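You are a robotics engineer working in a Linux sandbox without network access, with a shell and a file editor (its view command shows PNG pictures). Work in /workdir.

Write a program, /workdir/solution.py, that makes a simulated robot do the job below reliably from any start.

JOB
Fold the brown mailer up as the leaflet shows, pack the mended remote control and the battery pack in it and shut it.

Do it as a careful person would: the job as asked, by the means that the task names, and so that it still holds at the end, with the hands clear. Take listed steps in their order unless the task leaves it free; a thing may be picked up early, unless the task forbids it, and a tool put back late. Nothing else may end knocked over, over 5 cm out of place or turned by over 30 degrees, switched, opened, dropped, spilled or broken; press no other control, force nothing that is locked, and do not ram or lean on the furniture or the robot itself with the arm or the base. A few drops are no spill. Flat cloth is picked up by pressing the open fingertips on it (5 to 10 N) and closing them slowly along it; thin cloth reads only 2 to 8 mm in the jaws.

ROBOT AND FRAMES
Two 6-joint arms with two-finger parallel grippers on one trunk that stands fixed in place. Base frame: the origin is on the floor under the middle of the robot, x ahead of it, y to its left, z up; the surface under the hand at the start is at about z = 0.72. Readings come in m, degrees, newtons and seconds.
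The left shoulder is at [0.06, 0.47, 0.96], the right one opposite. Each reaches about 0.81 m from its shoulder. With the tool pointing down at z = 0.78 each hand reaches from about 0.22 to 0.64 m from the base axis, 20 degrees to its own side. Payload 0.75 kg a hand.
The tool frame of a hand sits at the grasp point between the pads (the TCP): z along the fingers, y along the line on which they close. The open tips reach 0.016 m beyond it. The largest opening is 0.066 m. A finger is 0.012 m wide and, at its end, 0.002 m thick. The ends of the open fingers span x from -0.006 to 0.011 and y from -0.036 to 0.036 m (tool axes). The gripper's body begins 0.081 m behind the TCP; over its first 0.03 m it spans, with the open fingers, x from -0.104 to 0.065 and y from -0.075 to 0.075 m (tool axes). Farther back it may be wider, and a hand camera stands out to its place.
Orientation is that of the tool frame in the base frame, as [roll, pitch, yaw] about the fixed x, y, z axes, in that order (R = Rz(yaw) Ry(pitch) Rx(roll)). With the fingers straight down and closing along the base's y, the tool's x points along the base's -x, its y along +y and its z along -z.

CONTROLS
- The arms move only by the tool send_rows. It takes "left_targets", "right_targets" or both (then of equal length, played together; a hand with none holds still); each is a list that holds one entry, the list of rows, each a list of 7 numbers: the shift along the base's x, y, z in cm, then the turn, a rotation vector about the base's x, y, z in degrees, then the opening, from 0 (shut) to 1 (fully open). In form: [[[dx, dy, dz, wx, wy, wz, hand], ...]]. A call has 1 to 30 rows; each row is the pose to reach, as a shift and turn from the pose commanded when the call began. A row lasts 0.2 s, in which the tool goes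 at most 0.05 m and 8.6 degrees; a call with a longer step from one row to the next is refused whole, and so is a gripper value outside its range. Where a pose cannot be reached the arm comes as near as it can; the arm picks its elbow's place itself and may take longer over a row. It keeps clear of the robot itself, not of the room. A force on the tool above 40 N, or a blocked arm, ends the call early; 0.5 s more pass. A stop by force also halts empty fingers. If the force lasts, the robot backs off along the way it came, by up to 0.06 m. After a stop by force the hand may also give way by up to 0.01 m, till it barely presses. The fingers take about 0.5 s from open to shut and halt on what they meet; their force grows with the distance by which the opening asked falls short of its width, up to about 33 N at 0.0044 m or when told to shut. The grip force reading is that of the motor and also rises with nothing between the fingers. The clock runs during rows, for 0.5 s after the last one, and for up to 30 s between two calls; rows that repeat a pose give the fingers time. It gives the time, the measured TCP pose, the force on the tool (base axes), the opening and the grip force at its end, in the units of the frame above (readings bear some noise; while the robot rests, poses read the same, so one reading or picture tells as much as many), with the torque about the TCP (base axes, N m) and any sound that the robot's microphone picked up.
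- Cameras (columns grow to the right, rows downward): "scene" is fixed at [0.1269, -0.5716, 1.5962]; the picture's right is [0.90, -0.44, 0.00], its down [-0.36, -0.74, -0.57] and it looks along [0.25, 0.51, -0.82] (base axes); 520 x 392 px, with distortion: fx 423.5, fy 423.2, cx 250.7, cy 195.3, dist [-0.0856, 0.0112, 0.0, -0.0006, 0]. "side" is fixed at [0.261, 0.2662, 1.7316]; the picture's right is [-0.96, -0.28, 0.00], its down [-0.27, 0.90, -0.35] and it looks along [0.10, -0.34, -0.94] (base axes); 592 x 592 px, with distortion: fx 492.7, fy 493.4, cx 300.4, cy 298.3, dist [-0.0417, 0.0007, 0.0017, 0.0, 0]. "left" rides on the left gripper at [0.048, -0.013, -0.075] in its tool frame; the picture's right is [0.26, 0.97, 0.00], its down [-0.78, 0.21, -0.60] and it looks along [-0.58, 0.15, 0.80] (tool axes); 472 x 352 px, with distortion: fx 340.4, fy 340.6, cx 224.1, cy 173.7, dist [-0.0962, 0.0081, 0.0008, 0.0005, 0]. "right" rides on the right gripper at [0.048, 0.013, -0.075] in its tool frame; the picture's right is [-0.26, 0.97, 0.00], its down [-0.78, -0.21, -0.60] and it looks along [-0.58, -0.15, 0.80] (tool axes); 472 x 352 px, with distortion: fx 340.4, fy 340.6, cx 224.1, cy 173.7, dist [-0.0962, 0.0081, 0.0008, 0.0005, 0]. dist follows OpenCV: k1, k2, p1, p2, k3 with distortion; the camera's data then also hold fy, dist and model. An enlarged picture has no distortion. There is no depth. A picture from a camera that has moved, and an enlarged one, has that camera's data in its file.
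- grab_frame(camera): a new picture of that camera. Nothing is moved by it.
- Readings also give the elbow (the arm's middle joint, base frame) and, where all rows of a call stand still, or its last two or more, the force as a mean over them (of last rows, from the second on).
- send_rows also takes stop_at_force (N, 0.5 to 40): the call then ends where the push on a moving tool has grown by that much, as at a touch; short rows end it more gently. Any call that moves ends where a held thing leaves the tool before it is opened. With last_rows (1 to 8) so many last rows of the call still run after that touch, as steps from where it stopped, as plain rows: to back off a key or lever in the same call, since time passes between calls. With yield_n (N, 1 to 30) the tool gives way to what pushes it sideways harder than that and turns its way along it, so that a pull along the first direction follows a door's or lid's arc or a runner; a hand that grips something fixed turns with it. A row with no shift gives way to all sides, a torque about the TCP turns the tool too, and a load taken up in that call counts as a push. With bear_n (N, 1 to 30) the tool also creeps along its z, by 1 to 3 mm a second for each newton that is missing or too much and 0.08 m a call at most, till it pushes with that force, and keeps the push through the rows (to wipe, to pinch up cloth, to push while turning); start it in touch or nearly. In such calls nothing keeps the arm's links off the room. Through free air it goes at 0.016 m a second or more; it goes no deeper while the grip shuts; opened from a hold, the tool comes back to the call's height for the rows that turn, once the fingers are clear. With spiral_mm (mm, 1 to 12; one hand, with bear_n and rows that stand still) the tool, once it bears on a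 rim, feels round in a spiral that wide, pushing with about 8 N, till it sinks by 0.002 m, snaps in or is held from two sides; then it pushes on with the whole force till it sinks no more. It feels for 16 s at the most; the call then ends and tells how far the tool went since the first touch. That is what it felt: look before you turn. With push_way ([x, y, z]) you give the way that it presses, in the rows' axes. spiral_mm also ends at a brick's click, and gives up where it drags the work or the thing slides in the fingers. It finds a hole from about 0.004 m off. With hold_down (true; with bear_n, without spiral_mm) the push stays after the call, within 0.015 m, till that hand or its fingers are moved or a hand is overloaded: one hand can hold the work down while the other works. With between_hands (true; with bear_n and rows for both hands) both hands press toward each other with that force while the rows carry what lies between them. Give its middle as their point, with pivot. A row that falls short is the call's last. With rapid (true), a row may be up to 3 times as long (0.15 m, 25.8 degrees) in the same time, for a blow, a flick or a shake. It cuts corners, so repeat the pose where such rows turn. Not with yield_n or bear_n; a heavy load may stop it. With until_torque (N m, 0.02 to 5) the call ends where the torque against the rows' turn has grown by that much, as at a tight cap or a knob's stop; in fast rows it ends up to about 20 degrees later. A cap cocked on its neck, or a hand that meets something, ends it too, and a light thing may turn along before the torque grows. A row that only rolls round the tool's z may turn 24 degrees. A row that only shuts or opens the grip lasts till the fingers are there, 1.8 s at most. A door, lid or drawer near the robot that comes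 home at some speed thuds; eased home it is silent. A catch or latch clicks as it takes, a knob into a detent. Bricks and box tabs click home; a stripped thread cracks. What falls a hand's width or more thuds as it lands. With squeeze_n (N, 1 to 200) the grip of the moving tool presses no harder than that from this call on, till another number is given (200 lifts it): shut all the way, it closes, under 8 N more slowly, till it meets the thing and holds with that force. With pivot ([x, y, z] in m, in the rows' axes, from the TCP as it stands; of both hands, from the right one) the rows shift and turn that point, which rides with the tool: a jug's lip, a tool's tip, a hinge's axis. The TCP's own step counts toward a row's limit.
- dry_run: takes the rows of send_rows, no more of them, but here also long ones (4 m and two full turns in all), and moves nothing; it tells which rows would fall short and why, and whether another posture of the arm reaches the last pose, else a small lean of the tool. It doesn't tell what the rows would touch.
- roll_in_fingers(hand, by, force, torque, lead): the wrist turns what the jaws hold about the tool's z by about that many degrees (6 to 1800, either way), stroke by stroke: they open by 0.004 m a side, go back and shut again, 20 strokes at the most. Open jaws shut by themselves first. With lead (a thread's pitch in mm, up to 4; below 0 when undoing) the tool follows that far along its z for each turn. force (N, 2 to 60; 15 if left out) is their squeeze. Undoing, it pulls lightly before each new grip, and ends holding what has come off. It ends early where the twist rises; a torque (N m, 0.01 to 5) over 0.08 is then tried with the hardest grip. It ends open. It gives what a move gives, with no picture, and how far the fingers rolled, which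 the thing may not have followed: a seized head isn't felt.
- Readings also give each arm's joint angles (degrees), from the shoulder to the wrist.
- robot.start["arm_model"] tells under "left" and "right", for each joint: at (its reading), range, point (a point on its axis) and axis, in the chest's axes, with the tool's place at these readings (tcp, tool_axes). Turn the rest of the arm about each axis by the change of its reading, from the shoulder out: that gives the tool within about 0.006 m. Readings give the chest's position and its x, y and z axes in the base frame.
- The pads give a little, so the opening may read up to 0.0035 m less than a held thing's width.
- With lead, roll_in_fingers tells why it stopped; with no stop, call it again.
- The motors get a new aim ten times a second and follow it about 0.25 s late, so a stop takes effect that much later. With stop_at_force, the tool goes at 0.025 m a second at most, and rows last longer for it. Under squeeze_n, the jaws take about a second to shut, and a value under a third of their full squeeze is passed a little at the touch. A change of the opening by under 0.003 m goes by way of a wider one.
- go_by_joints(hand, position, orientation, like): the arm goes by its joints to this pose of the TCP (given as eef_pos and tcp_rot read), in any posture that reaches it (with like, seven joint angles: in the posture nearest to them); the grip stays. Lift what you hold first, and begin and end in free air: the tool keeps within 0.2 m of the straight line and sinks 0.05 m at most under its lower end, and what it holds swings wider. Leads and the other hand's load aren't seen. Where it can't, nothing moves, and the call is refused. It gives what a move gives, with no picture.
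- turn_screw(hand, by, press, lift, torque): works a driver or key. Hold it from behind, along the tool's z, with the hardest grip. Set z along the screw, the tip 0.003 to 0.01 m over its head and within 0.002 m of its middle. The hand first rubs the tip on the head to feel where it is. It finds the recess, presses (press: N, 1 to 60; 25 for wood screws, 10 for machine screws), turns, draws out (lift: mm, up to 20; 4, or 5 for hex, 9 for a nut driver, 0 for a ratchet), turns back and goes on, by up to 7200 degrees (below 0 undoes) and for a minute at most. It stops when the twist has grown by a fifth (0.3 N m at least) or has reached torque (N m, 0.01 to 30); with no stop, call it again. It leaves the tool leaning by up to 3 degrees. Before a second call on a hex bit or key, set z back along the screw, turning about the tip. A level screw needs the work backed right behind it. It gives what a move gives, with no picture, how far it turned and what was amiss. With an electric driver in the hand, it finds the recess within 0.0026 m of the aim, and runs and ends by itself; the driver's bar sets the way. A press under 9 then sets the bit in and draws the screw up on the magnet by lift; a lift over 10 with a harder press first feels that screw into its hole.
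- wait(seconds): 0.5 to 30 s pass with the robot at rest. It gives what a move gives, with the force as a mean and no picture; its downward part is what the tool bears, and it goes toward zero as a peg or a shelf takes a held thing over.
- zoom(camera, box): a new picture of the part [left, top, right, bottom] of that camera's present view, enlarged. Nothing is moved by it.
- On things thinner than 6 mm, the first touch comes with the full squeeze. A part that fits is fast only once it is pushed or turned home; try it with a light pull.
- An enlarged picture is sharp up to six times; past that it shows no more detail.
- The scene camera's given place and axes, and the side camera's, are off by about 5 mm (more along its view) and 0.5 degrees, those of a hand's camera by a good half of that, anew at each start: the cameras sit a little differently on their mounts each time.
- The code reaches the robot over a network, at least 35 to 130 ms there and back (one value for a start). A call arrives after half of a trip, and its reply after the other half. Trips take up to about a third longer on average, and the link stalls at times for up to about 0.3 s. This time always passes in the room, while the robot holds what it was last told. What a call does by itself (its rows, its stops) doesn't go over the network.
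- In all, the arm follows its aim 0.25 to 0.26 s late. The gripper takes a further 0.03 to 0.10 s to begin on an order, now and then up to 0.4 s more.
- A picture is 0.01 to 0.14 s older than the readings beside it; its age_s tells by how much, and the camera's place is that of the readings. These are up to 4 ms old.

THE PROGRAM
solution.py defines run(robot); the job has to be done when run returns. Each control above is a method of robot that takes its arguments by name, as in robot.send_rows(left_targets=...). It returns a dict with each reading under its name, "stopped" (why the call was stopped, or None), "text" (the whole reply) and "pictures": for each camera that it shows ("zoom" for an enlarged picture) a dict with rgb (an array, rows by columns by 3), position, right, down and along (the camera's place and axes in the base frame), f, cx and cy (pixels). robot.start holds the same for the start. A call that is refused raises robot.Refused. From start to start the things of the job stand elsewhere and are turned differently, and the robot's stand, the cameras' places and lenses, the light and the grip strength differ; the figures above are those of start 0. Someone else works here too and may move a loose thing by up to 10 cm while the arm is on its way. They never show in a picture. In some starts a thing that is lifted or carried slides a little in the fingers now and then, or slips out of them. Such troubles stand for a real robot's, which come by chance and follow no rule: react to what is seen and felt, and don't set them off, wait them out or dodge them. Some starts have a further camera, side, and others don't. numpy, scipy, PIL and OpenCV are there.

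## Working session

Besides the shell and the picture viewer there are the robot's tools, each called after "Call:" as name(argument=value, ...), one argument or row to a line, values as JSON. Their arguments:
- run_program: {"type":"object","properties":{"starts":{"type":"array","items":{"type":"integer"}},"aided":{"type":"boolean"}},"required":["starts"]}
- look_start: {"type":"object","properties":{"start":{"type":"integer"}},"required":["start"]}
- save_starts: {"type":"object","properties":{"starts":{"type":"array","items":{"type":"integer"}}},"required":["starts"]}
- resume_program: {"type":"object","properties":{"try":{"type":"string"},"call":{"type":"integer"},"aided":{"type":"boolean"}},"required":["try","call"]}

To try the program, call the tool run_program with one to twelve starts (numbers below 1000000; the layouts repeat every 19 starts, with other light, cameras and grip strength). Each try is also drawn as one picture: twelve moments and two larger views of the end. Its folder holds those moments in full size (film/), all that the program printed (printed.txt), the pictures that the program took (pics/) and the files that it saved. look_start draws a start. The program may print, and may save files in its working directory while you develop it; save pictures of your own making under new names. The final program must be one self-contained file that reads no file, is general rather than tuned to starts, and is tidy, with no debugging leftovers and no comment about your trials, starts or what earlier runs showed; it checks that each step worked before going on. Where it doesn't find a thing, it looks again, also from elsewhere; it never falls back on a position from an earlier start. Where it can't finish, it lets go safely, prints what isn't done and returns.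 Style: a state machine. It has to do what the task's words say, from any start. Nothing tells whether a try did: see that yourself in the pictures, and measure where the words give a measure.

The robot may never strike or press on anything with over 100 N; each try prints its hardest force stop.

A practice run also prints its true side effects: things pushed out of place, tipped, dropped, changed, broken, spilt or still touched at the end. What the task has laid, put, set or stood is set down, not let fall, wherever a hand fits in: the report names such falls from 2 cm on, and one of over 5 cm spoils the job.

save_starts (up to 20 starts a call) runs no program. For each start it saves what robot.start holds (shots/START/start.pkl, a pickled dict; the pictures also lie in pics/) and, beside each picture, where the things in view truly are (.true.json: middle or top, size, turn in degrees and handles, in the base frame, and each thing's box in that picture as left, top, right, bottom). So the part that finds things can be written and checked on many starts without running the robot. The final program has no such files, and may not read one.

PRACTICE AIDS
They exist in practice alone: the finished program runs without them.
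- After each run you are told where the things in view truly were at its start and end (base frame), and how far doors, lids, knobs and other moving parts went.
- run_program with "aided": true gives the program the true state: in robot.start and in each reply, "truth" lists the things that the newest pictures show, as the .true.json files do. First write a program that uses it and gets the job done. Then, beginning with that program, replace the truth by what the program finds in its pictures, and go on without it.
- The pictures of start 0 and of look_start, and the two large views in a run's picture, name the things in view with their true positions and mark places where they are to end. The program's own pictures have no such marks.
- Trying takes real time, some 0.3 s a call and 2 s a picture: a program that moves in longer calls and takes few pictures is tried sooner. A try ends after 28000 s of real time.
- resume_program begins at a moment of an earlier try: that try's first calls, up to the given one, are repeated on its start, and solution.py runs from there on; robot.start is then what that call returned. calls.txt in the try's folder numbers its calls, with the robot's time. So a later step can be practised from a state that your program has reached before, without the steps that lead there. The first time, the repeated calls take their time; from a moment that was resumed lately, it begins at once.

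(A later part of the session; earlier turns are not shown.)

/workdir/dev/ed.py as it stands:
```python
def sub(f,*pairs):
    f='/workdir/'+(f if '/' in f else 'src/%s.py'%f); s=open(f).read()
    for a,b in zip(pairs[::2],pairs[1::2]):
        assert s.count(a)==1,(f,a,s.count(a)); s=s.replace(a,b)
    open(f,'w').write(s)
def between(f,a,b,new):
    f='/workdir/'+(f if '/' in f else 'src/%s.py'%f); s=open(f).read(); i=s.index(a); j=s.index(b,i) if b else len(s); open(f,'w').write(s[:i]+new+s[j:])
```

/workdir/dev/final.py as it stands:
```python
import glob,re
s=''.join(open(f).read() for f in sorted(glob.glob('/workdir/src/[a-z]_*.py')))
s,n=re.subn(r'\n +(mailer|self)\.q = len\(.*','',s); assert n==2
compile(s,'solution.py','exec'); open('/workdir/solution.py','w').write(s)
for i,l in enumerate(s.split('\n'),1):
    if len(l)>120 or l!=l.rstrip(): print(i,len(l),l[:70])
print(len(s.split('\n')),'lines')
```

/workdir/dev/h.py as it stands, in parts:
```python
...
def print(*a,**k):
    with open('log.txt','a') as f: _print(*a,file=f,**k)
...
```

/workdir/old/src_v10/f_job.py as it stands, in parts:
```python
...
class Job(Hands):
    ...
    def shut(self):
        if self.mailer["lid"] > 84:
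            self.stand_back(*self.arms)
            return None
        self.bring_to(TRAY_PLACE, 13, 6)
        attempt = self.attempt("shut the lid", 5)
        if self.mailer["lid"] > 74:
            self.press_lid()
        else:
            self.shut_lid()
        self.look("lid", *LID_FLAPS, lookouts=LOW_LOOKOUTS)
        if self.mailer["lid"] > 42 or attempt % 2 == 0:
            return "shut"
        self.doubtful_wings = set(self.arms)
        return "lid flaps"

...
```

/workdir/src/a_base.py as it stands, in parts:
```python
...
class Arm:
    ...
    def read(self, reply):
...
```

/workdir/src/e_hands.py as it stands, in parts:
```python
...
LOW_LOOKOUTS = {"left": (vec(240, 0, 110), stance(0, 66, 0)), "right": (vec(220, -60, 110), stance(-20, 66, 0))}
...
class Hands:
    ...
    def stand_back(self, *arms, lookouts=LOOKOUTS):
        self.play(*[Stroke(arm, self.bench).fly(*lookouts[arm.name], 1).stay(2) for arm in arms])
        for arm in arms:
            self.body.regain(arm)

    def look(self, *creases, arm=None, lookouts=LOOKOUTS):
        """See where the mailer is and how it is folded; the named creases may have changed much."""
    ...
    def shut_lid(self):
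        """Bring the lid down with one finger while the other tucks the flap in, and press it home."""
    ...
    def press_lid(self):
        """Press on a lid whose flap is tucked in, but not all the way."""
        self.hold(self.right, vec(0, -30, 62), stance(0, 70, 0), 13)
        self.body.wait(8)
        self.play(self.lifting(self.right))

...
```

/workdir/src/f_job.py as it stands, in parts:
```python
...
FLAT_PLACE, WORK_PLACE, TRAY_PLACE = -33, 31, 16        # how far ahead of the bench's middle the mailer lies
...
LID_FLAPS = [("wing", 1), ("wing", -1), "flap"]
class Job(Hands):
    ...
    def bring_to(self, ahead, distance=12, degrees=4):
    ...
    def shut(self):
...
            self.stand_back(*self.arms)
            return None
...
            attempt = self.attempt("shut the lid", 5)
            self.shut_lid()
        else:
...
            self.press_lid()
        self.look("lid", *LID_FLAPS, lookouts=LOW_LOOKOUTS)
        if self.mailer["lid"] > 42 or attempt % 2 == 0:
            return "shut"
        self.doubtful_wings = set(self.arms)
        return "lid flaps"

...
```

```bash
cd /workdir && cat > /tmp/e2.py <<'EOF'
exec(open('/workdir/dev/ed.py').read())
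sub('f_job','''        if self.mailer["lid"] > 84:
            self.stand_back(*self.arms)
            return None
        self.bring_to(TRAY_PLACE, 13, 6)
        attempt = self.attempt("shut the lid", 5)
        if self.mailer["lid"] > 74:
            self.press_lid()
        else:
            self.shut_lid()
        self.look("lid", *LID_FLAPS, lookouts=LOW_LOOKOUTS)
''','''        ajar = 180 - self.mailer["back"] - self.mailer["lid"]
        if ajar < (3 if self.attempts["press the lid home"] < 2 else 5):
            self.stand_back(*self.arms)
            return None
        self.bring_to(TRAY_PLACE, *((13, 6) if ajar > 15 else (40, 15)))
        if ajar > 15:
            attempt = self.attempt("shut the lid", 5)
            self.shut_lid()
        else:
            attempt = self.attempt("press the lid home")
            self.press_lid()
        self.look("lid", *LID_FLAPS, lookouts=LOW_LOOKOUTS)
''')
EOF
grep -c "press the lid home" src/f_job.py || python3 /tmp/e2.py; sed -n '/def shut(self)/,/def recover/p' src/f_job.py; grep -n floor src/d_see.py; python3 dev/final.py; rm -rf old/src_v11; cp -r src old/src_v11; python3 -c "print([(s,s%19) for s in (93,76,77,80,81,84,86,87,88,90,94,100)])"
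```

```text
0
    def shut(self):
        ajar = 180 - self.mailer["back"] - self.mailer["lid"]
        if ajar < (3 if self.attempts["press the lid home"] < 2 else 5):
            self.stand_back(*self.arms)
            return None
        self.bring_to(TRAY_PLACE, *((13, 6) if ajar > 15 else (40, 15)))
        if ajar > 15:
            attempt = self.attempt("shut the lid", 5)
            self.shut_lid()
        else:
            attempt = self.attempt("press the lid home")
            self.press_lid()
        self.look("lid", *LID_FLAPS, lookouts=LOW_LOOKOUTS)
        if self.mailer["lid"] > 42 or attempt % 2 == 0:
            return "shut"
        self.doubtful_wings = set(self.arms)
        return "lid flaps"

    def recover(self):
72:        floor = (redness - np.median(redness[bare]) > 0.25) & (light < 0.35)
73:        warmth[floor] = 0
75:        self.table = (free & (warmth < 0.22) & (floor | (light > (0.17 if self.arm else 0.36)))).astype(np.float32)
1971 lines
[(93, 17), (76, 0), (77, 1), (80, 4), (81, 5), (84, 8), (86, 10), (87, 11), (88, 12), (90, 14), (94, 18), (100, 5)]
```

Call:
run_program(
  starts=[93,80,81,84,86,87,88,90,83,85,92,78],
)

```text
start 93: the program ran to its end; ended at 957 s after 484 calls; force stops 0; side effects: none; picture: runs/105_start93/film.png
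truly, at the start (base frame, m): brown mailer middle [0.27, 0.232, 0.721], turned -26.0 degrees; mended remote control middle [0.447, -0.071, 0.728], turned -64.0 degrees; brown mailer inside top [0.272, 0.235, 0.723], turned -26.0 degrees; battery pack middle [0.544, 0.094, 0.728], turned -33.0 degrees; mailer leaflet middle [0.526, 0.533, 0.853], turned -41.0 degrees; brown mailer right front ear middle [0.34, 0.099, 0.721], turned to -0.0 degrees (shut 90.0, open 0.0); brown mailer tuck flap middle [0.385, 0.467, 0.721], turned to -0.0 degrees (shut 90.0, open 0.0); brown mailer lid middle [0.348, 0.391, 0.721], turned to -0.0 degrees (shut 90.0, open 0.0); brown mailer right lid wing middle [0.447, 0.344, 0.721], turned to 0.0 degrees (shut 90.0, open 0.0); brown mailer right inner wall middle [0.446, 0.145, 0.721], turned to 0.0 degrees (shut 90.0, open 0.0); brown mailer right wall top middle [0.416, 0.16, 0.721], turned to 0.0 degrees (shut 90.0, open 0.0); brown mailer left lid wing middle [0.25, 0.44, 0.721], turned to 0.0 degrees (shut 90.0, open 0.0); brown mailer right outer wall middle [0.386, 0.175, 0.721], turned to -0.0 degrees (shut 90.0, open 0.0); brown mailer back wall middle [0.31, 0.312, 0.721], turned to -0.0 degrees (shut 90.0, open 0.0); brown mailer front wall middle [0.231, 0.151, 0.721], turned to 0.0 degrees (shut 90.0, open 0.0); brown mailer right back ear middle [0.418, 0.258, 0.721], turned to 0.0 degrees (shut 90.0, open 0.0)
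truly, at the end (base frame, m): brown mailer middle [0.371, 0.046, 0.721], turned -89.0 degrees; mended remote control middle [0.358, 0.048, 0.731], turned -1.0 degrees; brown mailer inside top [0.375, 0.046, 0.723], turned -89.0 degrees; battery pack middle [0.405, 0.045, 0.731], turned -89.0 degrees; brown mailer left wall top middle [0.369, 0.141, 0.783], turned to 80.4 degrees (shut 90.0, open 0.0); brown mailer right wall top middle [0.372, -0.049, 0.783], turned to 79.5 degrees (shut 90.0, open 0.0); brown mailer left outer wall middle [0.369, 0.145, 0.752], turned to 89.6 degrees (shut 90.0, open 0.0); brown mailer left front ear middle [0.336, 0.141, 0.751], turned to 89.5 degrees (shut 90.0, open 0.0); brown mailer left lid wing middle [0.372, 0.132, 0.758], turned to 93.3 degrees (shut 90.0, open 0.0); brown mailer left inner wall middle [0.37, 0.138, 0.754], turned to 98.8 degrees (shut 90.0, open 0.0); brown mailer right front ear middle [0.338, -0.049, 0.751], turned to 89.5 degrees (shut 90.0, open 0.0); brown mailer left back ear middle [0.403, 0.142, 0.751], turned to 89.5 degrees (shut 90.0, open 0.0); brown mailer right outer wall middle [0.372, -0.052, 0.752], turned to 89.6 degrees (shut 90.0, open 0.0); brown mailer right lid wing middle [0.374, -0.039, 0.758], turned to 93.7 degrees (shut 90.0, open 0.0); brown mailer right inner wall middle [0.372, -0.045, 0.754], turned to 99.8 degrees (shut 90.0, open 0.0); brown mailer right back ear middle [0.405, -0.048, 0.751], turned to 89.5 degrees (shut 90.0, open 0.0)
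truly, parts that move: brown mailer right front ear turns from 90 (shut) to 0 (open) degrees: -0 at the start, -15 to 165.7 on the way, 89.5 at the end; brown mailer tuck flap turns from 90 (shut) to 0 (open) degrees: -0 at the start, -0 to 121.1 on the way, 86.4 at the end; brown mailer lid turns from 90 (shut) to 0 (open) degrees: -0 at the start, -0 to 93 on the way, 93 at the end; brown mailer right lid wing turns from 90 (shut) to 0 (open) degrees: 0 at the start, -1.4 to 160.7 on the way, 93.7 at the end; brown mailer right inner wall turns from 90 (shut) to 0 (open) degrees: 0 at the start, -1.5 to 109.7 on the way, 99.8 at the end; brown mailer right wall top turns from 90 (shut) to 0 (open) degrees: 0 at the start, 0 to 80.6 on the way, 79.5 at the end; brown mailer left lid wing turns from 90 (shut) to 0 (open) degrees: 0 at the start, -2 to 160.4 on the way, 93.3 at the end; brown mailer right outer wall turns from 90 (shut) to 0 (open) degrees: -0 at the start, -1.7 to 90.6 on the way, 89.6 at the end
The mailer is folded, packed and shut.

start 80: the program ran to its end; ended at 741 s after 344 calls; force stops 0; side effects: none; picture: runs/105_start80/film.png
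truly, at the start (base frame, m): brown mailer middle [0.281, 0.007, 0.721], turned -89.0 degrees; mended remote control middle [0.332, -0.328, 0.728], turned -115.0 degrees; brown mailer inside top [0.285, 0.007, 0.723], turned -89.0 degrees; battery pack middle [0.486, -0.394, 0.728], turned -116.0 degrees; brown mailer back wall middle [0.37, 0.008, 0.721], turned to -0.0 degrees (shut 90.0, open 0.0); brown mailer right inner wall middle [0.284, -0.19, 0.721], turned to 0.0 degrees (shut 90.0, open 0.0); brown mailer front wall middle [0.192, 0.005, 0.721], turned to 0.0 degrees (shut 90.0, open 0.0); brown mailer left outer wall middle [0.279, 0.136, 0.721], turned to -0.0 degrees (shut 90.0, open 0.0); brown mailer right outer wall middle [0.283, -0.122, 0.721], turned to -0.0 degrees (shut 90.0, open 0.0); brown mailer right wall top middle [0.283, -0.156, 0.721], turned to 0.0 degrees (shut 90.0, open 0.0); brown mailer left back ear middle [0.367, 0.129, 0.721], turned to 0.0 degrees (shut 90.0, open 0.0); brown mailer right back ear middle [0.371, -0.113, 0.721], turned to 0.0 degrees (shut 90.0, open 0.0); brown mailer left front ear middle [0.191, 0.126, 0.721], turned to -0.0 degrees (shut 90.0, open 0.0); brown mailer right front ear middle [0.194, -0.116, 0.721], turned to -0.0 degrees (shut 90.0, open 0.0); brown mailer left wall top middle [0.278, 0.169, 0.721], turned to 0.0 degrees (shut 90.0, open 0.0); brown mailer lid middle [0.458, 0.009, 0.721], turned to -0.0 degrees (shut 90.0, open 0.0)
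truly, at the end (base frame, m): brown mailer middle [0.363, 0.003, 0.721], turned -86.0 degrees; mended remote control middle [0.35, -0.001, 0.731], turned -176.0 degrees; brown mailer inside top [0.367, 0.003, 0.723], turned -86.0 degrees; brown mailer left wall top middle [0.356, 0.098, 0.783], turned to 82.5 degrees (shut 90.0, open 0.0); brown mailer right wall top middle [0.369, -0.092, 0.782], turned to 94.8 degrees (shut 90.0, open 0.0); brown mailer left outer wall middle [0.356, 0.101, 0.752], turned to 89.6 degrees (shut 90.0, open 0.0); brown mailer left lid wing middle [0.357, 0.089, 0.758], turned to 91.9 degrees (shut 90.0, open 0.0); brown mailer left front ear middle [0.323, 0.096, 0.752], turned to 89.5 degrees (shut 90.0, open 0.0); brown mailer left inner wall middle [0.357, 0.094, 0.753], turned to 96.7 degrees (shut 90.0, open 0.0); brown mailer right front ear middle [0.336, -0.094, 0.752], turned to 89.5 degrees (shut 90.0, open 0.0); brown mailer left back ear middle [0.388, 0.1, 0.75], turned to 89.5 degrees (shut 90.0, open 0.0); brown mailer right outer wall middle [0.37, -0.095, 0.752], turned to 89.6 degrees (shut 90.0, open 0.0); brown mailer right lid wing middle [0.369, -0.082, 0.758], turned to 93.6 degrees (shut 90.0, open 0.0); brown mailer right inner wall middle [0.369, -0.088, 0.752], turned to 84.5 degrees (shut 90.0, open 0.0); brown mailer right back ear middle [0.401, -0.09, 0.75], turned to 89.5 degrees (shut 90.0, open 0.0); brown mailer lid middle [0.363, 0.003, 0.78], turned to 91.0 degrees (shut 90.0, open 0.0)
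truly, parts that move: brown mailer back wall turns from 90 (shut) to 0 (open) degrees: -0 at the start, -0 to 91.3 on the way, 91.3 at the end; brown mailer right inner wall turns from 90 (shut) to 0 (open) degrees: 0 at the start, -1.2 to 110.8 on the way, 84.5 at the end; brown mailer front wall turns from 90 (shut) to 0 (open) degrees: 0 at the start, 0 to 144.5 on the way, 88.1 at the end; brown mailer left outer wall turns from 90 (shut) to 0 (open) degrees: -0 at the start, -0.7 to 90.4 on the way, 89.6 at the end; brown mailer right outer wall turns from 90 (shut) to 0 (open) degrees: -0 at the start, -0.3 to 90.4 on the way, 89.6 at the end; brown mailer right wall top turns from 90 (shut) to 0 (open) degrees: 0 at the start, 0 to 95 on the way, 94.8 at the end; brown mailer left back ear turns from 90 (shut) to 0 (open) degrees: 0 at the start, -6.8 to 152.4 on the way, 89.5 at the end; brown mailer right back ear turns from 90 (shut) to 0 (open) degrees: 0 at the start, -1.2 to 149.1 on the way, 89.5 at the end
The mailer is folded, packed and shut.

start 81: the program ran to its end; ended at 821 s after 364 calls; force stops 0; side effects: none; picture: runs/105_start81/film.png
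truly, at the start (base frame, m): brown mailer middle [0.292, 0.044, 0.721], turned -89.0 degrees; mended remote control middle [0.331, -0.366, 0.728], turned -85.0 degrees; brown mailer inside top [0.296, 0.044, 0.723], turned -89.0 degrees; battery pack middle [0.475, -0.388, 0.728], turned -97.0 degrees; brown mailer back wall middle [0.382, 0.045, 0.721], turned to -0.0 degrees (shut 90.0, open 0.0); brown mailer right back ear middle [0.382, -0.077, 0.721], turned to 0.0 degrees (shut 90.0, open 0.0); brown mailer right outer wall middle [0.293, -0.085, 0.721], turned to -0.0 degrees (shut 90.0, open 0.0); brown mailer lid middle [0.47, 0.045, 0.721], turned to -0.0 degrees (shut 90.0, open 0.0); brown mailer front wall middle [0.203, 0.043, 0.721], turned to 0.0 degrees (shut 90.0, open 0.0); brown mailer right wall top middle [0.294, -0.119, 0.721], turned to 0.0 degrees (shut 90.0, open 0.0); brown mailer right lid wing middle [0.472, -0.064, 0.721], turned to 0.0 degrees (shut 90.0, open 0.0); brown mailer left back ear middle [0.379, 0.166, 0.721], turned to 0.0 degrees (shut 90.0, open 0.0); brown mailer left outer wall middle [0.291, 0.173, 0.721], turned to -0.0 degrees (shut 90.0, open 0.0); brown mailer right front ear middle [0.205, -0.078, 0.721], turned to -0.0 degrees (shut 90.0, open 0.0); brown mailer right inner wall middle [0.294, -0.153, 0.721], turned to 0.0 degrees (shut 90.0, open 0.0); brown mailer left lid wing middle [0.469, 0.155, 0.721], turned to 0.0 degrees (shut 90.0, open 0.0)
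truly, at the end (base frame, m): brown mailer middle [0.372, 0.008, 0.721], turned -87.0 degrees; mended remote control middle [0.364, 0.007, 0.731], turned -176.0 degrees; battery pack middle [0.404, 0.013, 0.731], turned 95.0 degrees; brown mailer left wall top middle [0.367, 0.103, 0.783], turned to 81.3 degrees (shut 90.0, open 0.0); brown mailer right wall top middle [0.376, -0.087, 0.783], turned to 81.3 degrees (shut 90.0, open 0.0); brown mailer left outer wall middle [0.367, 0.106, 0.752], turned to 89.6 degrees (shut 90.0, open 0.0); brown mailer left front ear middle [0.334, 0.101, 0.751], turned to 89.5 degrees (shut 90.0, open 0.0); brown mailer left lid wing middle [0.368, 0.094, 0.758], turned to 91.0 degrees (shut 90.0, open 0.0); brown mailer left inner wall middle [0.367, 0.099, 0.754], turned to 98.0 degrees (shut 90.0, open 0.0); brown mailer right front ear middle [0.343, -0.089, 0.751], turned to 89.5 degrees (shut 90.0, open 0.0); brown mailer left back ear middle [0.399, 0.104, 0.75], turned to 89.5 degrees (shut 90.0, open 0.0); brown mailer right outer wall middle [0.377, -0.091, 0.752], turned to 89.6 degrees (shut 90.0, open 0.0); brown mailer right lid wing middle [0.376, -0.08, 0.758], turned to 89.0 degrees (shut 90.0, open 0.0); brown mailer right inner wall middle [0.376, -0.084, 0.754], turned to 98.0 degrees (shut 90.0, open 0.0); brown mailer lid middle [0.372, 0.008, 0.78], turned to 91.0 degrees (shut 90.0, open 0.0); brown mailer front wall middle [0.312, 0.005, 0.752], turned to 88.7 degrees (shut 90.0, open 0.0)
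truly, parts that move: brown mailer back wall turns from 90 (shut) to 0 (open) degrees: -0 at the start, -0 to 91.3 on the way, 91.3 at the end; brown mailer right back ear turns from 90 (shut) to 0 (open) degrees: 0 at the start, -1.1 to 152.6 on the way, 89.5 at the end; brown mailer right outer wall turns from 90 (shut) to 0 (open) degrees: -0 at the start, -0.2 to 90.4 on the way, 89.6 at the end; brown mailer lid turns from 90 (shut) to 0 (open) degrees: -0 at the start, -15.9 to 91.1 on the way, 91 at the end; brown mailer front wall turns from 90 (shut) to 0 (open) degrees: 0 at the start, 0 to 143.8 on the way, 88.7 at the end; brown mailer right wall top turns from 90 (shut) to 0 (open) degrees: 0 at the start, 0 to 84 on the way, 81.3 at the end; brown mailer right lid wing turns from 90 (shut) to 0 (open) degrees: 0 at the start, -1.1 to 156 on the way, 89 at the end; brown mailer left back ear turns from 90 (shut) to 0 (open) degrees: 0 at the start, -6.8 to 150.6 on the way, 89.5 at the end
The mailer is folded, packed and shut.

start 84: the program ran to its end; ended at 730 s after 332 calls; force stops 0; side effects: none; picture: runs/105_start84/film.png
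truly, at the start (base frame, m): brown mailer middle [0.284, 0.066, 0.721], turned -104.0 degrees; mended remote control middle [0.264, -0.309, 0.728], turned -106.0 degrees; brown mailer inside top [0.288, 0.065, 0.723], turned -104.0 degrees; battery pack middle [0.446, -0.315, 0.728], turned -75.0 degrees; brown mailer back wall middle [0.371, 0.044, 0.721], turned to -0.0 degrees (shut 90.0, open 0.0); brown mailer left back ear middle [0.399, 0.161, 0.721], turned to 0.0 degrees (shut 90.0, open 0.0); brown mailer left outer wall middle [0.315, 0.191, 0.721], turned to -0.0 degrees (shut 90.0, open 0.0); brown mailer lid middle [0.456, 0.022, 0.721], turned to -0.0 degrees (shut 90.0, open 0.0); brown mailer left wall top middle [0.324, 0.223, 0.721], turned to 0.0 degrees (shut 90.0, open 0.0); brown mailer front wall middle [0.197, 0.087, 0.721], turned to 0.0 degrees (shut 90.0, open 0.0); brown mailer left lid wing middle [0.484, 0.128, 0.721], turned to 0.0 degrees (shut 90.0, open 0.0); brown mailer right back ear middle [0.34, -0.073, 0.721], turned to 0.0 degrees (shut 90.0, open 0.0); brown mailer left front ear middle [0.228, 0.205, 0.721], turned to -0.0 degrees (shut 90.0, open 0.0); brown mailer right outer wall middle [0.252, -0.06, 0.721], turned to -0.0 degrees (shut 90.0, open 0.0); brown mailer left inner wall middle [0.332, 0.256, 0.721], turned to 0.0 degrees (shut 90.0, open 0.0); brown mailer right lid wing middle [0.43, -0.084, 0.721], turned to 0.0 degrees (shut 90.0, open 0.0)
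truly, at the end (base frame, m): brown mailer middle [0.38, -0.002, 0.721], turned -89.0 degrees; mended remote control middle [0.368, -0.002, 0.731], turned -179.0 degrees; brown mailer inside top [0.384, -0.002, 0.723], turned -89.0 degrees; battery pack middle [0.411, -0.002, 0.731], turned 91.0 degrees; brown mailer left wall top middle [0.378, 0.093, 0.783], turned to 82.2 degrees (shut 90.0, open 0.0); brown mailer right wall top middle [0.382, -0.098, 0.783], turned to 79.4 degrees (shut 90.0, open 0.0); brown mailer left front ear middle [0.344, 0.092, 0.752], turned to 89.5 degrees (shut 90.0, open 0.0); brown mailer left outer wall middle [0.378, 0.096, 0.752], turned to 89.6 degrees (shut 90.0, open 0.0); brown mailer left lid wing middle [0.378, 0.084, 0.758], turned to 91.3 degrees (shut 90.0, open 0.0); brown mailer left inner wall middle [0.378, 0.089, 0.753], turned to 97.0 degrees (shut 90.0, open 0.0); brown mailer right outer wall middle [0.382, -0.101, 0.752], turned to 89.6 degrees (shut 90.0, open 0.0); brown mailer right lid wing middle [0.382, -0.088, 0.758], turned to 93.5 degrees (shut 90.0, open 0.0); brown mailer left back ear middle [0.41, 0.093, 0.75], turned to 89.5 degrees (shut 90.0, open 0.0); brown mailer right inner wall middle [0.382, -0.094, 0.754], turned to 99.8 degrees (shut 90.0, open 0.0); brown mailer right back ear middle [0.414, -0.097, 0.75], turned to 89.5 degrees (shut 90.0, open 0.0); brown mailer lid middle [0.38, -0.002, 0.78], turned to 91.0 degrees (shut 90.0, open 0.0)
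truly, parts that move: brown mailer back wall turns from 90 (shut) to 0 (open) degrees: -0 at the start, -0 to 91.3 on the way, 91.3 at the end; brown mailer left back ear turns from 90 (shut) to 0 (open) degrees: 0 at the start, -6.6 to 150 on the way, 89.5 at the end; brown mailer left outer wall turns from 90 (shut) to 0 (open) degrees: -0 at the start, -0.5 to 90.4 on the way, 89.6 at the end; brown mailer lid turns from 90 (shut) to 0 (open) degrees: -0 at the start, -0 to 91.1 on the way, 91 at the end; brown mailer left wall top turns from 90 (shut) to 0 (open) degrees: 0 at the start, 0 to 87.8 on the way, 82.2 at the end; brown mailer front wall turns from 90 (shut) to 0 (open) degrees: 0 at the start, 0 to 142.3 on the way, 87.5 at the end; brown mailer left lid wing turns from 90 (shut) to 0 (open) degrees: 0 at the start, 0 to 154.4 on the way, 91.3 at the end; brown mailer right back ear turns from 90 (shut) to 0 (open) degrees: 0 at the start, -1.3 to 152 on the way, 89.5 at the end
The mailer is folded, packed and shut.

start 86: the program ran to its end; ended at 771 s after 363 calls; force stops 0; side effects: none; picture: runs/105_start86/film.png
truly, at the start (base frame, m): brown mailer middle [0.297, 0.023, 0.721], turned -93.0 degrees; mended remote control middle [0.319, -0.323, 0.728], turned -59.0 degrees; brown mailer inside top [0.301, 0.023, 0.723], turned -93.0 degrees; battery pack middle [0.489, -0.375, 0.728], turned -84.0 degrees; brown mailer back wall middle [0.386, 0.019, 0.721], turned to -0.0 degrees (shut 90.0, open 0.0); brown mailer left back ear middle [0.391, 0.14, 0.721], turned to 0.0 degrees (shut 90.0, open 0.0); brown mailer lid middle [0.474, 0.014, 0.721], turned to -0.0 degrees (shut 90.0, open 0.0); brown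 mailer left outer wall middle [0.303, 0.152, 0.721], turned to -0.0 degrees (shut 90.0, open 0.0); brown mailer right inner wall middle [0.287, -0.173, 0.721], turned to 0.0 degrees (shut 90.0, open 0.0); brown mailer right back ear middle [0.379, -0.102, 0.721], turned to 0.0 degrees (shut 90.0, open 0.0); brown mailer front wall middle [0.208, 0.027, 0.721], turned to 0.0 degrees (shut 90.0, open 0.0); brown mailer left lid wing middle [0.48, 0.124, 0.721], turned to 0.0 degrees (shut 90.0, open 0.0); brown mailer left wall top middle [0.305, 0.186, 0.721], turned to 0.0 degrees (shut 90.0, open 0.0); brown mailer right outer wall middle [0.29, -0.106, 0.721], turned to -0.0 degrees (shut 90.0, open 0.0); brown mailer right wall top middle [0.289, -0.14, 0.721], turned to 0.0 degrees (shut 90.0, open 0.0); brown mailer right lid wing middle [0.47, -0.095, 0.721], turned to 0.0 degrees (shut 90.0, open 0.0)
truly, at the end (base frame, m): brown mailer middle [0.375, -0.002, 0.721], turned -89.0 degrees; mended remote control middle [0.364, -0.007, 0.731], turned 176.0 degrees; brown mailer inside top [0.379, -0.002, 0.723], turned -89.0 degrees; battery pack middle [0.408, -0.004, 0.731], turned 88.0 degrees; brown mailer left wall top middle [0.373, 0.093, 0.783], turned to 82.4 degrees (shut 90.0, open 0.0); brown mailer right wall top middle [0.377, -0.097, 0.783], turned to 79.0 degrees (shut 90.0, open 0.0); brown mailer right front ear middle [0.343, -0.098, 0.752], turned to 89.5 degrees (shut 90.0, open 0.0); brown mailer left outer wall middle [0.373, 0.096, 0.752], turned to 89.6 degrees (shut 90.0, open 0.0); brown mailer left front ear middle [0.339, 0.092, 0.752], turned to 89.5 degrees (shut 90.0, open 0.0); brown mailer left lid wing middle [0.374, 0.084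, 0.758], turned to 91.8 degrees (shut 90.0, open 0.0); brown mailer left inner wall middle [0.373, 0.089, 0.753], turned to 96.8 degrees (shut 90.0, open 0.0); brown mailer right outer wall middle [0.377, -0.101, 0.752], turned to 89.6 degrees (shut 90.0, open 0.0); brown mailer right lid wing middle [0.377, -0.089, 0.758], turned to 90.5 degrees (shut 90.0, open 0.0); brown mailer right inner wall middle [0.376, -0.093, 0.754], turned to 100.2 degrees (shut 90.0, open 0.0); brown mailer right back ear middle [0.409, -0.097, 0.75], turned to 89.5 degrees (shut 90.0, open 0.0); brown mailer lid middle [0.375, -0.002, 0.78], turned to 91.0 degrees (shut 90.0, open 0.0)
truly, parts that move: brown mailer back wall turns from 90 (shut) to 0 (open) degrees: -0 at the start, -0 to 91.3 on the way, 91.3 at the end; brown mailer left back ear turns from 90 (shut) to 0 (open) degrees: 0 at the start, -7 to 150.9 on the way, 89.5 at the end; brown mailer lid turns from 90 (shut) to 0 (open) degrees: -0 at the start, -0.9 to 91.1 on the way, 91 at the end; brown mailer left outer wall turns from 90 (shut) to 0 (open) degrees: -0 at the start, -0.3 to 90.4 on the way, 89.6 at the end; brown mailer right inner wall turns from 90 (shut) to 0 (open) degrees: 0 at the start, -1.2 to 109.4 on the way, 100.2 at the end; brown mailer right back ear turns from 90 (shut) to 0 (open) degrees: 0 at the start, -1.2 to 151 on the way, 89.5 at the end; brown mailer front wall turns from 90 (shut) to 0 (open) degrees: 0 at the start, 0 to 142 on the way, 88.1 at the end; brown mailer left lid wing turns from 90 (shut) to 0 (open) degrees: 0 at the start, 0 to 158 on the way, 91.8 at the end
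The mailer is folded, packed and shut.

start 87: the program ran to its end; ended at 803 s after 366 calls; force stops 0; side effects: none; picture: runs/105_start87/film.png
truly, at the start (base frame, m): brown mailer middle [0.316, -0.001, 0.721], turned -84.0 degrees; mended remote control middle [0.298, -0.304, 0.728], turned -78.0 degrees; brown mailer inside top [0.32, 0.0, 0.723], turned -84.0 degrees; battery pack middle [0.422, -0.343, 0.728], turned -92.0 degrees; brown mailer front wall middle [0.227, -0.01, 0.721], turned to 0.0 degrees (shut 90.0, open 0.0); brown mailer left outer wall middle [0.302, 0.128, 0.721], turned to -0.0 degrees (shut 90.0, open 0.0); brown mailer left front ear middle [0.215, 0.111, 0.721], turned to -0.0 degrees (shut 90.0, open 0.0); brown mailer back wall middle [0.405, 0.009, 0.721], turned to -0.0 degrees (shut 90.0, open 0.0); brown mailer left wall top middle [0.298, 0.161, 0.721], turned to 0.0 degrees (shut 90.0, open 0.0); brown mailer left back ear middle [0.39, 0.129, 0.721], turned to 0.0 degrees (shut 90.0, open 0.0); brown mailer left inner wall middle [0.295, 0.195, 0.721], turned to 0.0 degrees (shut 90.0, open 0.0); brown mailer right outer wall middle [0.329, -0.129, 0.721], turned to -0.0 degrees (shut 90.0, open 0.0); brown mailer right front ear middle [0.241, -0.13, 0.721], turned to -0.0 degrees (shut 90.0, open 0.0); brown mailer right inner wall middle [0.336, -0.196, 0.721], turned to 0.0 degrees (shut 90.0, open 0.0); brown mailer right back ear middle [0.416, -0.112, 0.721], turned to 0.0 degrees (shut 90.0, open 0.0); brown mailer right wall top middle [0.333, -0.163, 0.721], turned to 0.0 degrees (shut 90.0, open 0.0)
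truly, at the end (base frame, m): brown mailer middle [0.365, -0.001, 0.721], turned -89.0 degrees; mended remote control middle [0.354, -0.002, 0.731], turned -178.0 degrees; brown mailer inside top [0.369, -0.001, 0.723], turned -89.0 degrees; battery pack middle [0.392, 0.001, 0.731], turned 92.0 degrees; brown mailer left wall top middle [0.363, 0.094, 0.783], turned to 81.7 degrees (shut 90.0, open 0.0); brown mailer right wall top middle [0.366, -0.096, 0.783], turned to 80.2 degrees (shut 90.0, open 0.0); brown mailer right front ear middle [0.333, -0.097, 0.751], turned to 89.5 degrees (shut 90.0, open 0.0); brown mailer left outer wall middle [0.363, 0.098, 0.752], turned to 89.6 degrees (shut 90.0, open 0.0); brown mailer left front ear middle [0.33, 0.094, 0.751], turned to 89.5 degrees (shut 90.0, open 0.0); brown mailer left lid wing middle [0.368, 0.084, 0.758], turned to 94.8 degrees (shut 90.0, open 0.0); brown mailer left inner wall middle [0.363, 0.091, 0.753], turned to 97.5 degrees (shut 90.0, open 0.0); brown mailer right outer wall middle [0.366, -0.099, 0.752], turned to 89.6 degrees (shut 90.0, open 0.0); brown mailer right inner wall middle [0.366, -0.092, 0.754], turned to 99.0 degrees (shut 90.0, open 0.0); brown mailer right lid wing middle [0.371, -0.086, 0.758], turned to 93.8 degrees (shut 90.0, open 0.0); brown mailer left back ear middle [0.397, 0.095, 0.752], turned to 89.5 degrees (shut 90.0, open 0.0); brown mailer right back ear middle [0.4, -0.095, 0.752], turned to 89.5 degrees (shut 90.0, open 0.0)
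truly, parts that move: brown mailer front wall turns from 90 (shut) to 0 (open) degrees: 0 at the start, 0 to 142.6 on the way, 88.3 at the end; brown mailer left outer wall turns from 90 (shut) to 0 (open) degrees: -0 at the start, -0.3 to 90.4 on the way, 89.6 at the end; brown mailer left front ear turns from 90 (shut) to 0 (open) degrees: -0 at the start, -17.4 to 150.6 on the way, 89.5 at the end; brown mailer back wall turns from 90 (shut) to 0 (open) degrees: -0 at the start, -0 to 87.2 on the way, 87.2 at the end; brown mailer left wall top turns from 90 (shut) to 0 (open) degrees: 0 at the start, 0 to 86.7 on the way, 81.7 at the end; brown mailer left back ear turns from 90 (shut) to 0 (open) degrees: 0 at the start, -6.6 to 151.2 on the way, 89.5 at the end; brown mailer left inner wall turns from 90 (shut) to 0 (open) degrees: 0 at the start, -1 to 107.7 on the way, 97.5 at the end; brown mailer right outer wall turns from 90 (shut) to 0 (open) degrees: -0 at the start, -0.3 to 90.4 on the way, 89.6 at the end
The mailer is folded, packed and shut.

start 88: the program ran to its end; ended at 763 s after 356 calls; force stops 0; side effects: none; picture: runs/105_start88/film.png
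truly, at the start (base frame, m): brown mailer middle [0.303, 0.06, 0.721], turned -104.0 degrees; mended remote control middle [0.303, -0.299, 0.728], turned -86.0 degrees; brown mailer inside top [0.307, 0.059, 0.723], turned -104.0 degrees; battery pack middle [0.41, -0.367, 0.728], turned -90.0 degrees; brown mailer right outer wall middle [0.271, -0.065, 0.721], turned to -0.0 degrees (shut 90.0, open 0.0); brown mailer front wall middle [0.217, 0.082, 0.721], turned to 0.0 degrees (shut 90.0, open 0.0); brown mailer back wall middle [0.39, 0.037, 0.721], turned to -0.0 degrees (shut 90.0, open 0.0); brown mailer right front ear middle [0.187, -0.036, 0.721], turned to -0.0 degrees (shut 90.0, open 0.0); brown mailer right back ear middle [0.358, -0.08, 0.721], turned to 0.0 degrees (shut 90.0, open 0.0); brown mailer right wall top middle [0.262, -0.098, 0.721], turned to 0.0 degrees (shut 90.0, open 0.0); brown mailer right inner wall middle [0.254, -0.13, 0.721], turned to 0.0 degrees (shut 90.0, open 0.0); brown mailer left outer wall middle [0.335, 0.185, 0.721], turned to -0.0 degrees (shut 90.0, open 0.0); brown mailer left front ear middle [0.248, 0.199, 0.721], turned to -0.0 degrees (shut 90.0, open 0.0); brown mailer lid middle [0.475, 0.015, 0.721], turned to -0.0 degrees (shut 90.0, open 0.0); brown mailer left back ear middle [0.419, 0.155, 0.721], turned to 0.0 degrees (shut 90.0, open 0.0); brown mailer right lid wing middle [0.449, -0.091, 0.721], turned to 0.0 degrees (shut 90.0, open 0.0)
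truly, at the end (base frame, m): brown mailer middle [0.368, 0.0, 0.721], turned -90.0 degrees; mended remote control middle [0.357, -0.003, 0.731], turned -180.0 degrees; brown mailer inside top [0.372, 0.0, 0.723], turned -90.0 degrees; battery pack middle [0.401, -0.001, 0.731], turned 90.0 degrees; brown mailer left wall top middle [0.367, 0.095, 0.783], turned to 82.2 degrees (shut 90.0, open 0.0); brown mailer right wall top middle [0.368, -0.095, 0.783], turned to 80.5 degrees (shut 90.0, open 0.0); brown mailer left outer wall middle [0.367, 0.099, 0.752], turned to 89.6 degrees (shut 90.0, open 0.0); brown mailer left front ear middle [0.334, 0.095, 0.751], turned to 89.5 degrees (shut 90.0, open 0.0); brown mailer left lid wing middle [0.368, 0.087, 0.758], turned to 89.0 degrees (shut 90.0, open 0.0); brown mailer left inner wall middle [0.367, 0.091, 0.753], turned to 97.1 degrees (shut 90.0, open 0.0); brown mailer right front ear middle [0.334, -0.095, 0.751], turned to 89.5 degrees (shut 90.0, open 0.0); brown mailer left back ear middle [0.4, 0.095, 0.75], turned to 89.5 degrees (shut 90.0, open 0.0); brown mailer right outer wall middle [0.368, -0.098, 0.752], turned to 89.6 degrees (shut 90.0, open 0.0); brown mailer right lid wing middle [0.368, -0.087, 0.758], turned to 89.0 degrees (shut 90.0, open 0.0); brown mailer right inner wall middle [0.368, -0.091, 0.754], turned to 98.7 degrees (shut 90.0, open 0.0); brown mailer right back ear middle [0.4, -0.095, 0.75], turned to 89.5 degrees (shut 90.0, open 0.0)
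truly, parts that move: brown mailer right outer wall turns from 90 (shut) to 0 (open) degrees: -0 at the start, -0.2 to 90.5 on the way, 89.6 at the end; brown mailer front wall turns from 90 (shut) to 0 (open) degrees: 0 at the start, 0 to 144.7 on the way, 88.5 at the end; brown mailer back wall turns from 90 (shut) to 0 (open) degrees: -0 at the start, -0 to 91.3 on the way, 91.3 at the end; brown mailer right front ear turns from 90 (shut) to 0 (open) degrees: -0 at the start, -23.1 to 147.3 on the way, 89.5 at the end; brown mailer right back ear turns from 90 (shut) to 0 (open) degrees: 0 at the start, -1.2 to 151.5 on the way, 89.5 at the end; brown mailer right wall top turns from 90 (shut) to 0 (open) degrees: 0 at the start, 0 to 84 on the way, 80.5 at the end; brown mailer right inner wall turns from 90 (shut) to 0 (open) degrees: 0 at the start, -1.1 to 110.6 on the way, 98.7 at the end; brown mailer left outer wall turns from 90 (shut) to 0 (open) degrees: -0 at the start, -0.6 to 90.4 on the way, 89.6 at the end
The mailer is folded, packed and shut.

start 90: the program ran to its end; ended at 949 s after 422 calls; force stops 0; side effects: none; picture: runs/105_start90/film.png
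truly, at the start (base frame, m): brown mailer middle [0.272, 0.072, 0.721], turned -81.0 degrees; mended remote control middle [0.301, -0.344, 0.728], turned -81.0 degrees; brown mailer inside top [0.276, 0.072, 0.723], turned -81.0 degrees; battery pack middle [0.444, -0.319, 0.728], turned -80.0 degrees; brown mailer back wall middle [0.361, 0.085, 0.721], turned to -0.0 degrees (shut 90.0, open 0.0); brown mailer lid middle [0.448, 0.099, 0.721], turned to -0.0 degrees (shut 90.0, open 0.0); brown mailer right back ear middle [0.378, -0.034, 0.721], turned to 0.0 degrees (shut 90.0, open 0.0); brown mailer left back ear middle [0.341, 0.205, 0.721], turned to 0.0 degrees (shut 90.0, open 0.0); brown mailer right outer wall middle [0.292, -0.056, 0.721], turned to -0.0 degrees (shut 90.0, open 0.0); brown mailer right lid wing middle [0.465, -0.009, 0.721], turned to 0.0 degrees (shut 90.0, open 0.0); brown mailer left outer wall middle [0.253, 0.199, 0.721], turned to -0.0 degrees (shut 90.0, open 0.0); brown mailer front wall middle [0.184, 0.058, 0.721], turned to 0.0 degrees (shut 90.0, open 0.0); brown mailer left lid wing middle [0.432, 0.207, 0.721], turned to 0.0 degrees (shut 90.0, open 0.0); brown mailer right wall top middle [0.297, -0.089, 0.721], turned to 0.0 degrees (shut 90.0, open 0.0); brown mailer left wall top middle [0.247, 0.233, 0.721], turned to 0.0 degrees (shut 90.0, open 0.0); brown mailer right front ear middle [0.204, -0.061, 0.721], turned to -0.0 degrees (shut 90.0, open 0.0)
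truly, at the end (base frame, m): brown mailer middle [0.358, 0.003, 0.721], turned -83.0 degrees; mended remote control middle [0.344, 0.002, 0.731], turned -176.0 degrees; brown mailer inside top [0.362, 0.004, 0.723], turned -83.0 degrees; battery pack middle [0.39, 0.007, 0.731], turned 96.0 degrees; brown mailer left wall top middle [0.346, 0.097, 0.783], turned to 82.5 degrees (shut 90.0, open 0.0); brown mailer right wall top middle [0.37, -0.091, 0.782], turned to 94.6 degrees (shut 90.0, open 0.0); brown mailer left lid wing middle [0.349, 0.086, 0.762], turned to 98.3 degrees (shut 90.0, open 0.0); brown mailer left outer wall middle [0.346, 0.101, 0.752], turned to 89.6 degrees (shut 90.0, open 0.0); brown mailer right front ear middle [0.337, -0.096, 0.751], turned to 89.5 degrees (shut 90.0, open 0.0); brown mailer left inner wall middle [0.347, 0.094, 0.753], turned to 96.7 degrees (shut 90.0, open 0.0); brown mailer left front ear middle [0.313, 0.093, 0.751], turned to 89.5 degrees (shut 90.0, open 0.0); brown mailer left back ear middle [0.379, 0.102, 0.751], turned to 89.5 degrees (shut 90.0, open 0.0); brown mailer right lid wing middle [0.37, -0.08, 0.762], turned to 98.4 degrees (shut 90.0, open 0.0); brown mailer right outer wall middle [0.37, -0.095, 0.752], turned to 89.6 degrees (shut 90.0, open 0.0); brown mailer right inner wall middle [0.369, -0.088, 0.752], turned to 84.7 degrees (shut 90.0, open 0.0); brown mailer right back ear middle [0.403, -0.087, 0.751], turned to 89.5 degrees (shut 90.0, open 0.0)
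truly, parts that move: brown mailer back wall turns from 90 (shut) to 0 (open) degrees: -0 at the start, -0 to 91.3 on the way, 88.7 at the end; brown mailer lid turns from 90 (shut) to 0 (open) degrees: -0 at the start, -0.4 to 93.7 on the way, 90 at the end; brown mailer right back ear turns from 90 (shut) to 0 (open) degrees: 0 at the start, -1.2 to 153.3 on the way, 89.5 at the end; brown mailer left back ear turns from 90 (shut) to 0 (open) degrees: 0 at the start, -6.5 to 148 on the way, 89.5 at the end; brown mailer right outer wall turns from 90 (shut) to 0 (open) degrees: -0 at the start, -0.3 to 90.4 on the way, 89.6 at the end; brown mailer right lid wing turns from 90 (shut) to 0 (open) degrees: 0 at the start, -2.1 to 167.3 on the way, 98.4 at the end; brown mailer left outer wall turns from 90 (shut) to 0 (open) degrees: -0 at the start, -0.3 to 90.4 on the way, 89.6 at the end; brown mailer front wall turns from 90 (shut) to 0 (open) degrees: 0 at the start, 0 to 143 on the way, 88.7 at the end
The mailer is folded, packed and shut.

start 83: the program ran to its end; ended at 741 s after 341 calls; force stops 0; side effects: none; picture: runs/105_start83/film.png
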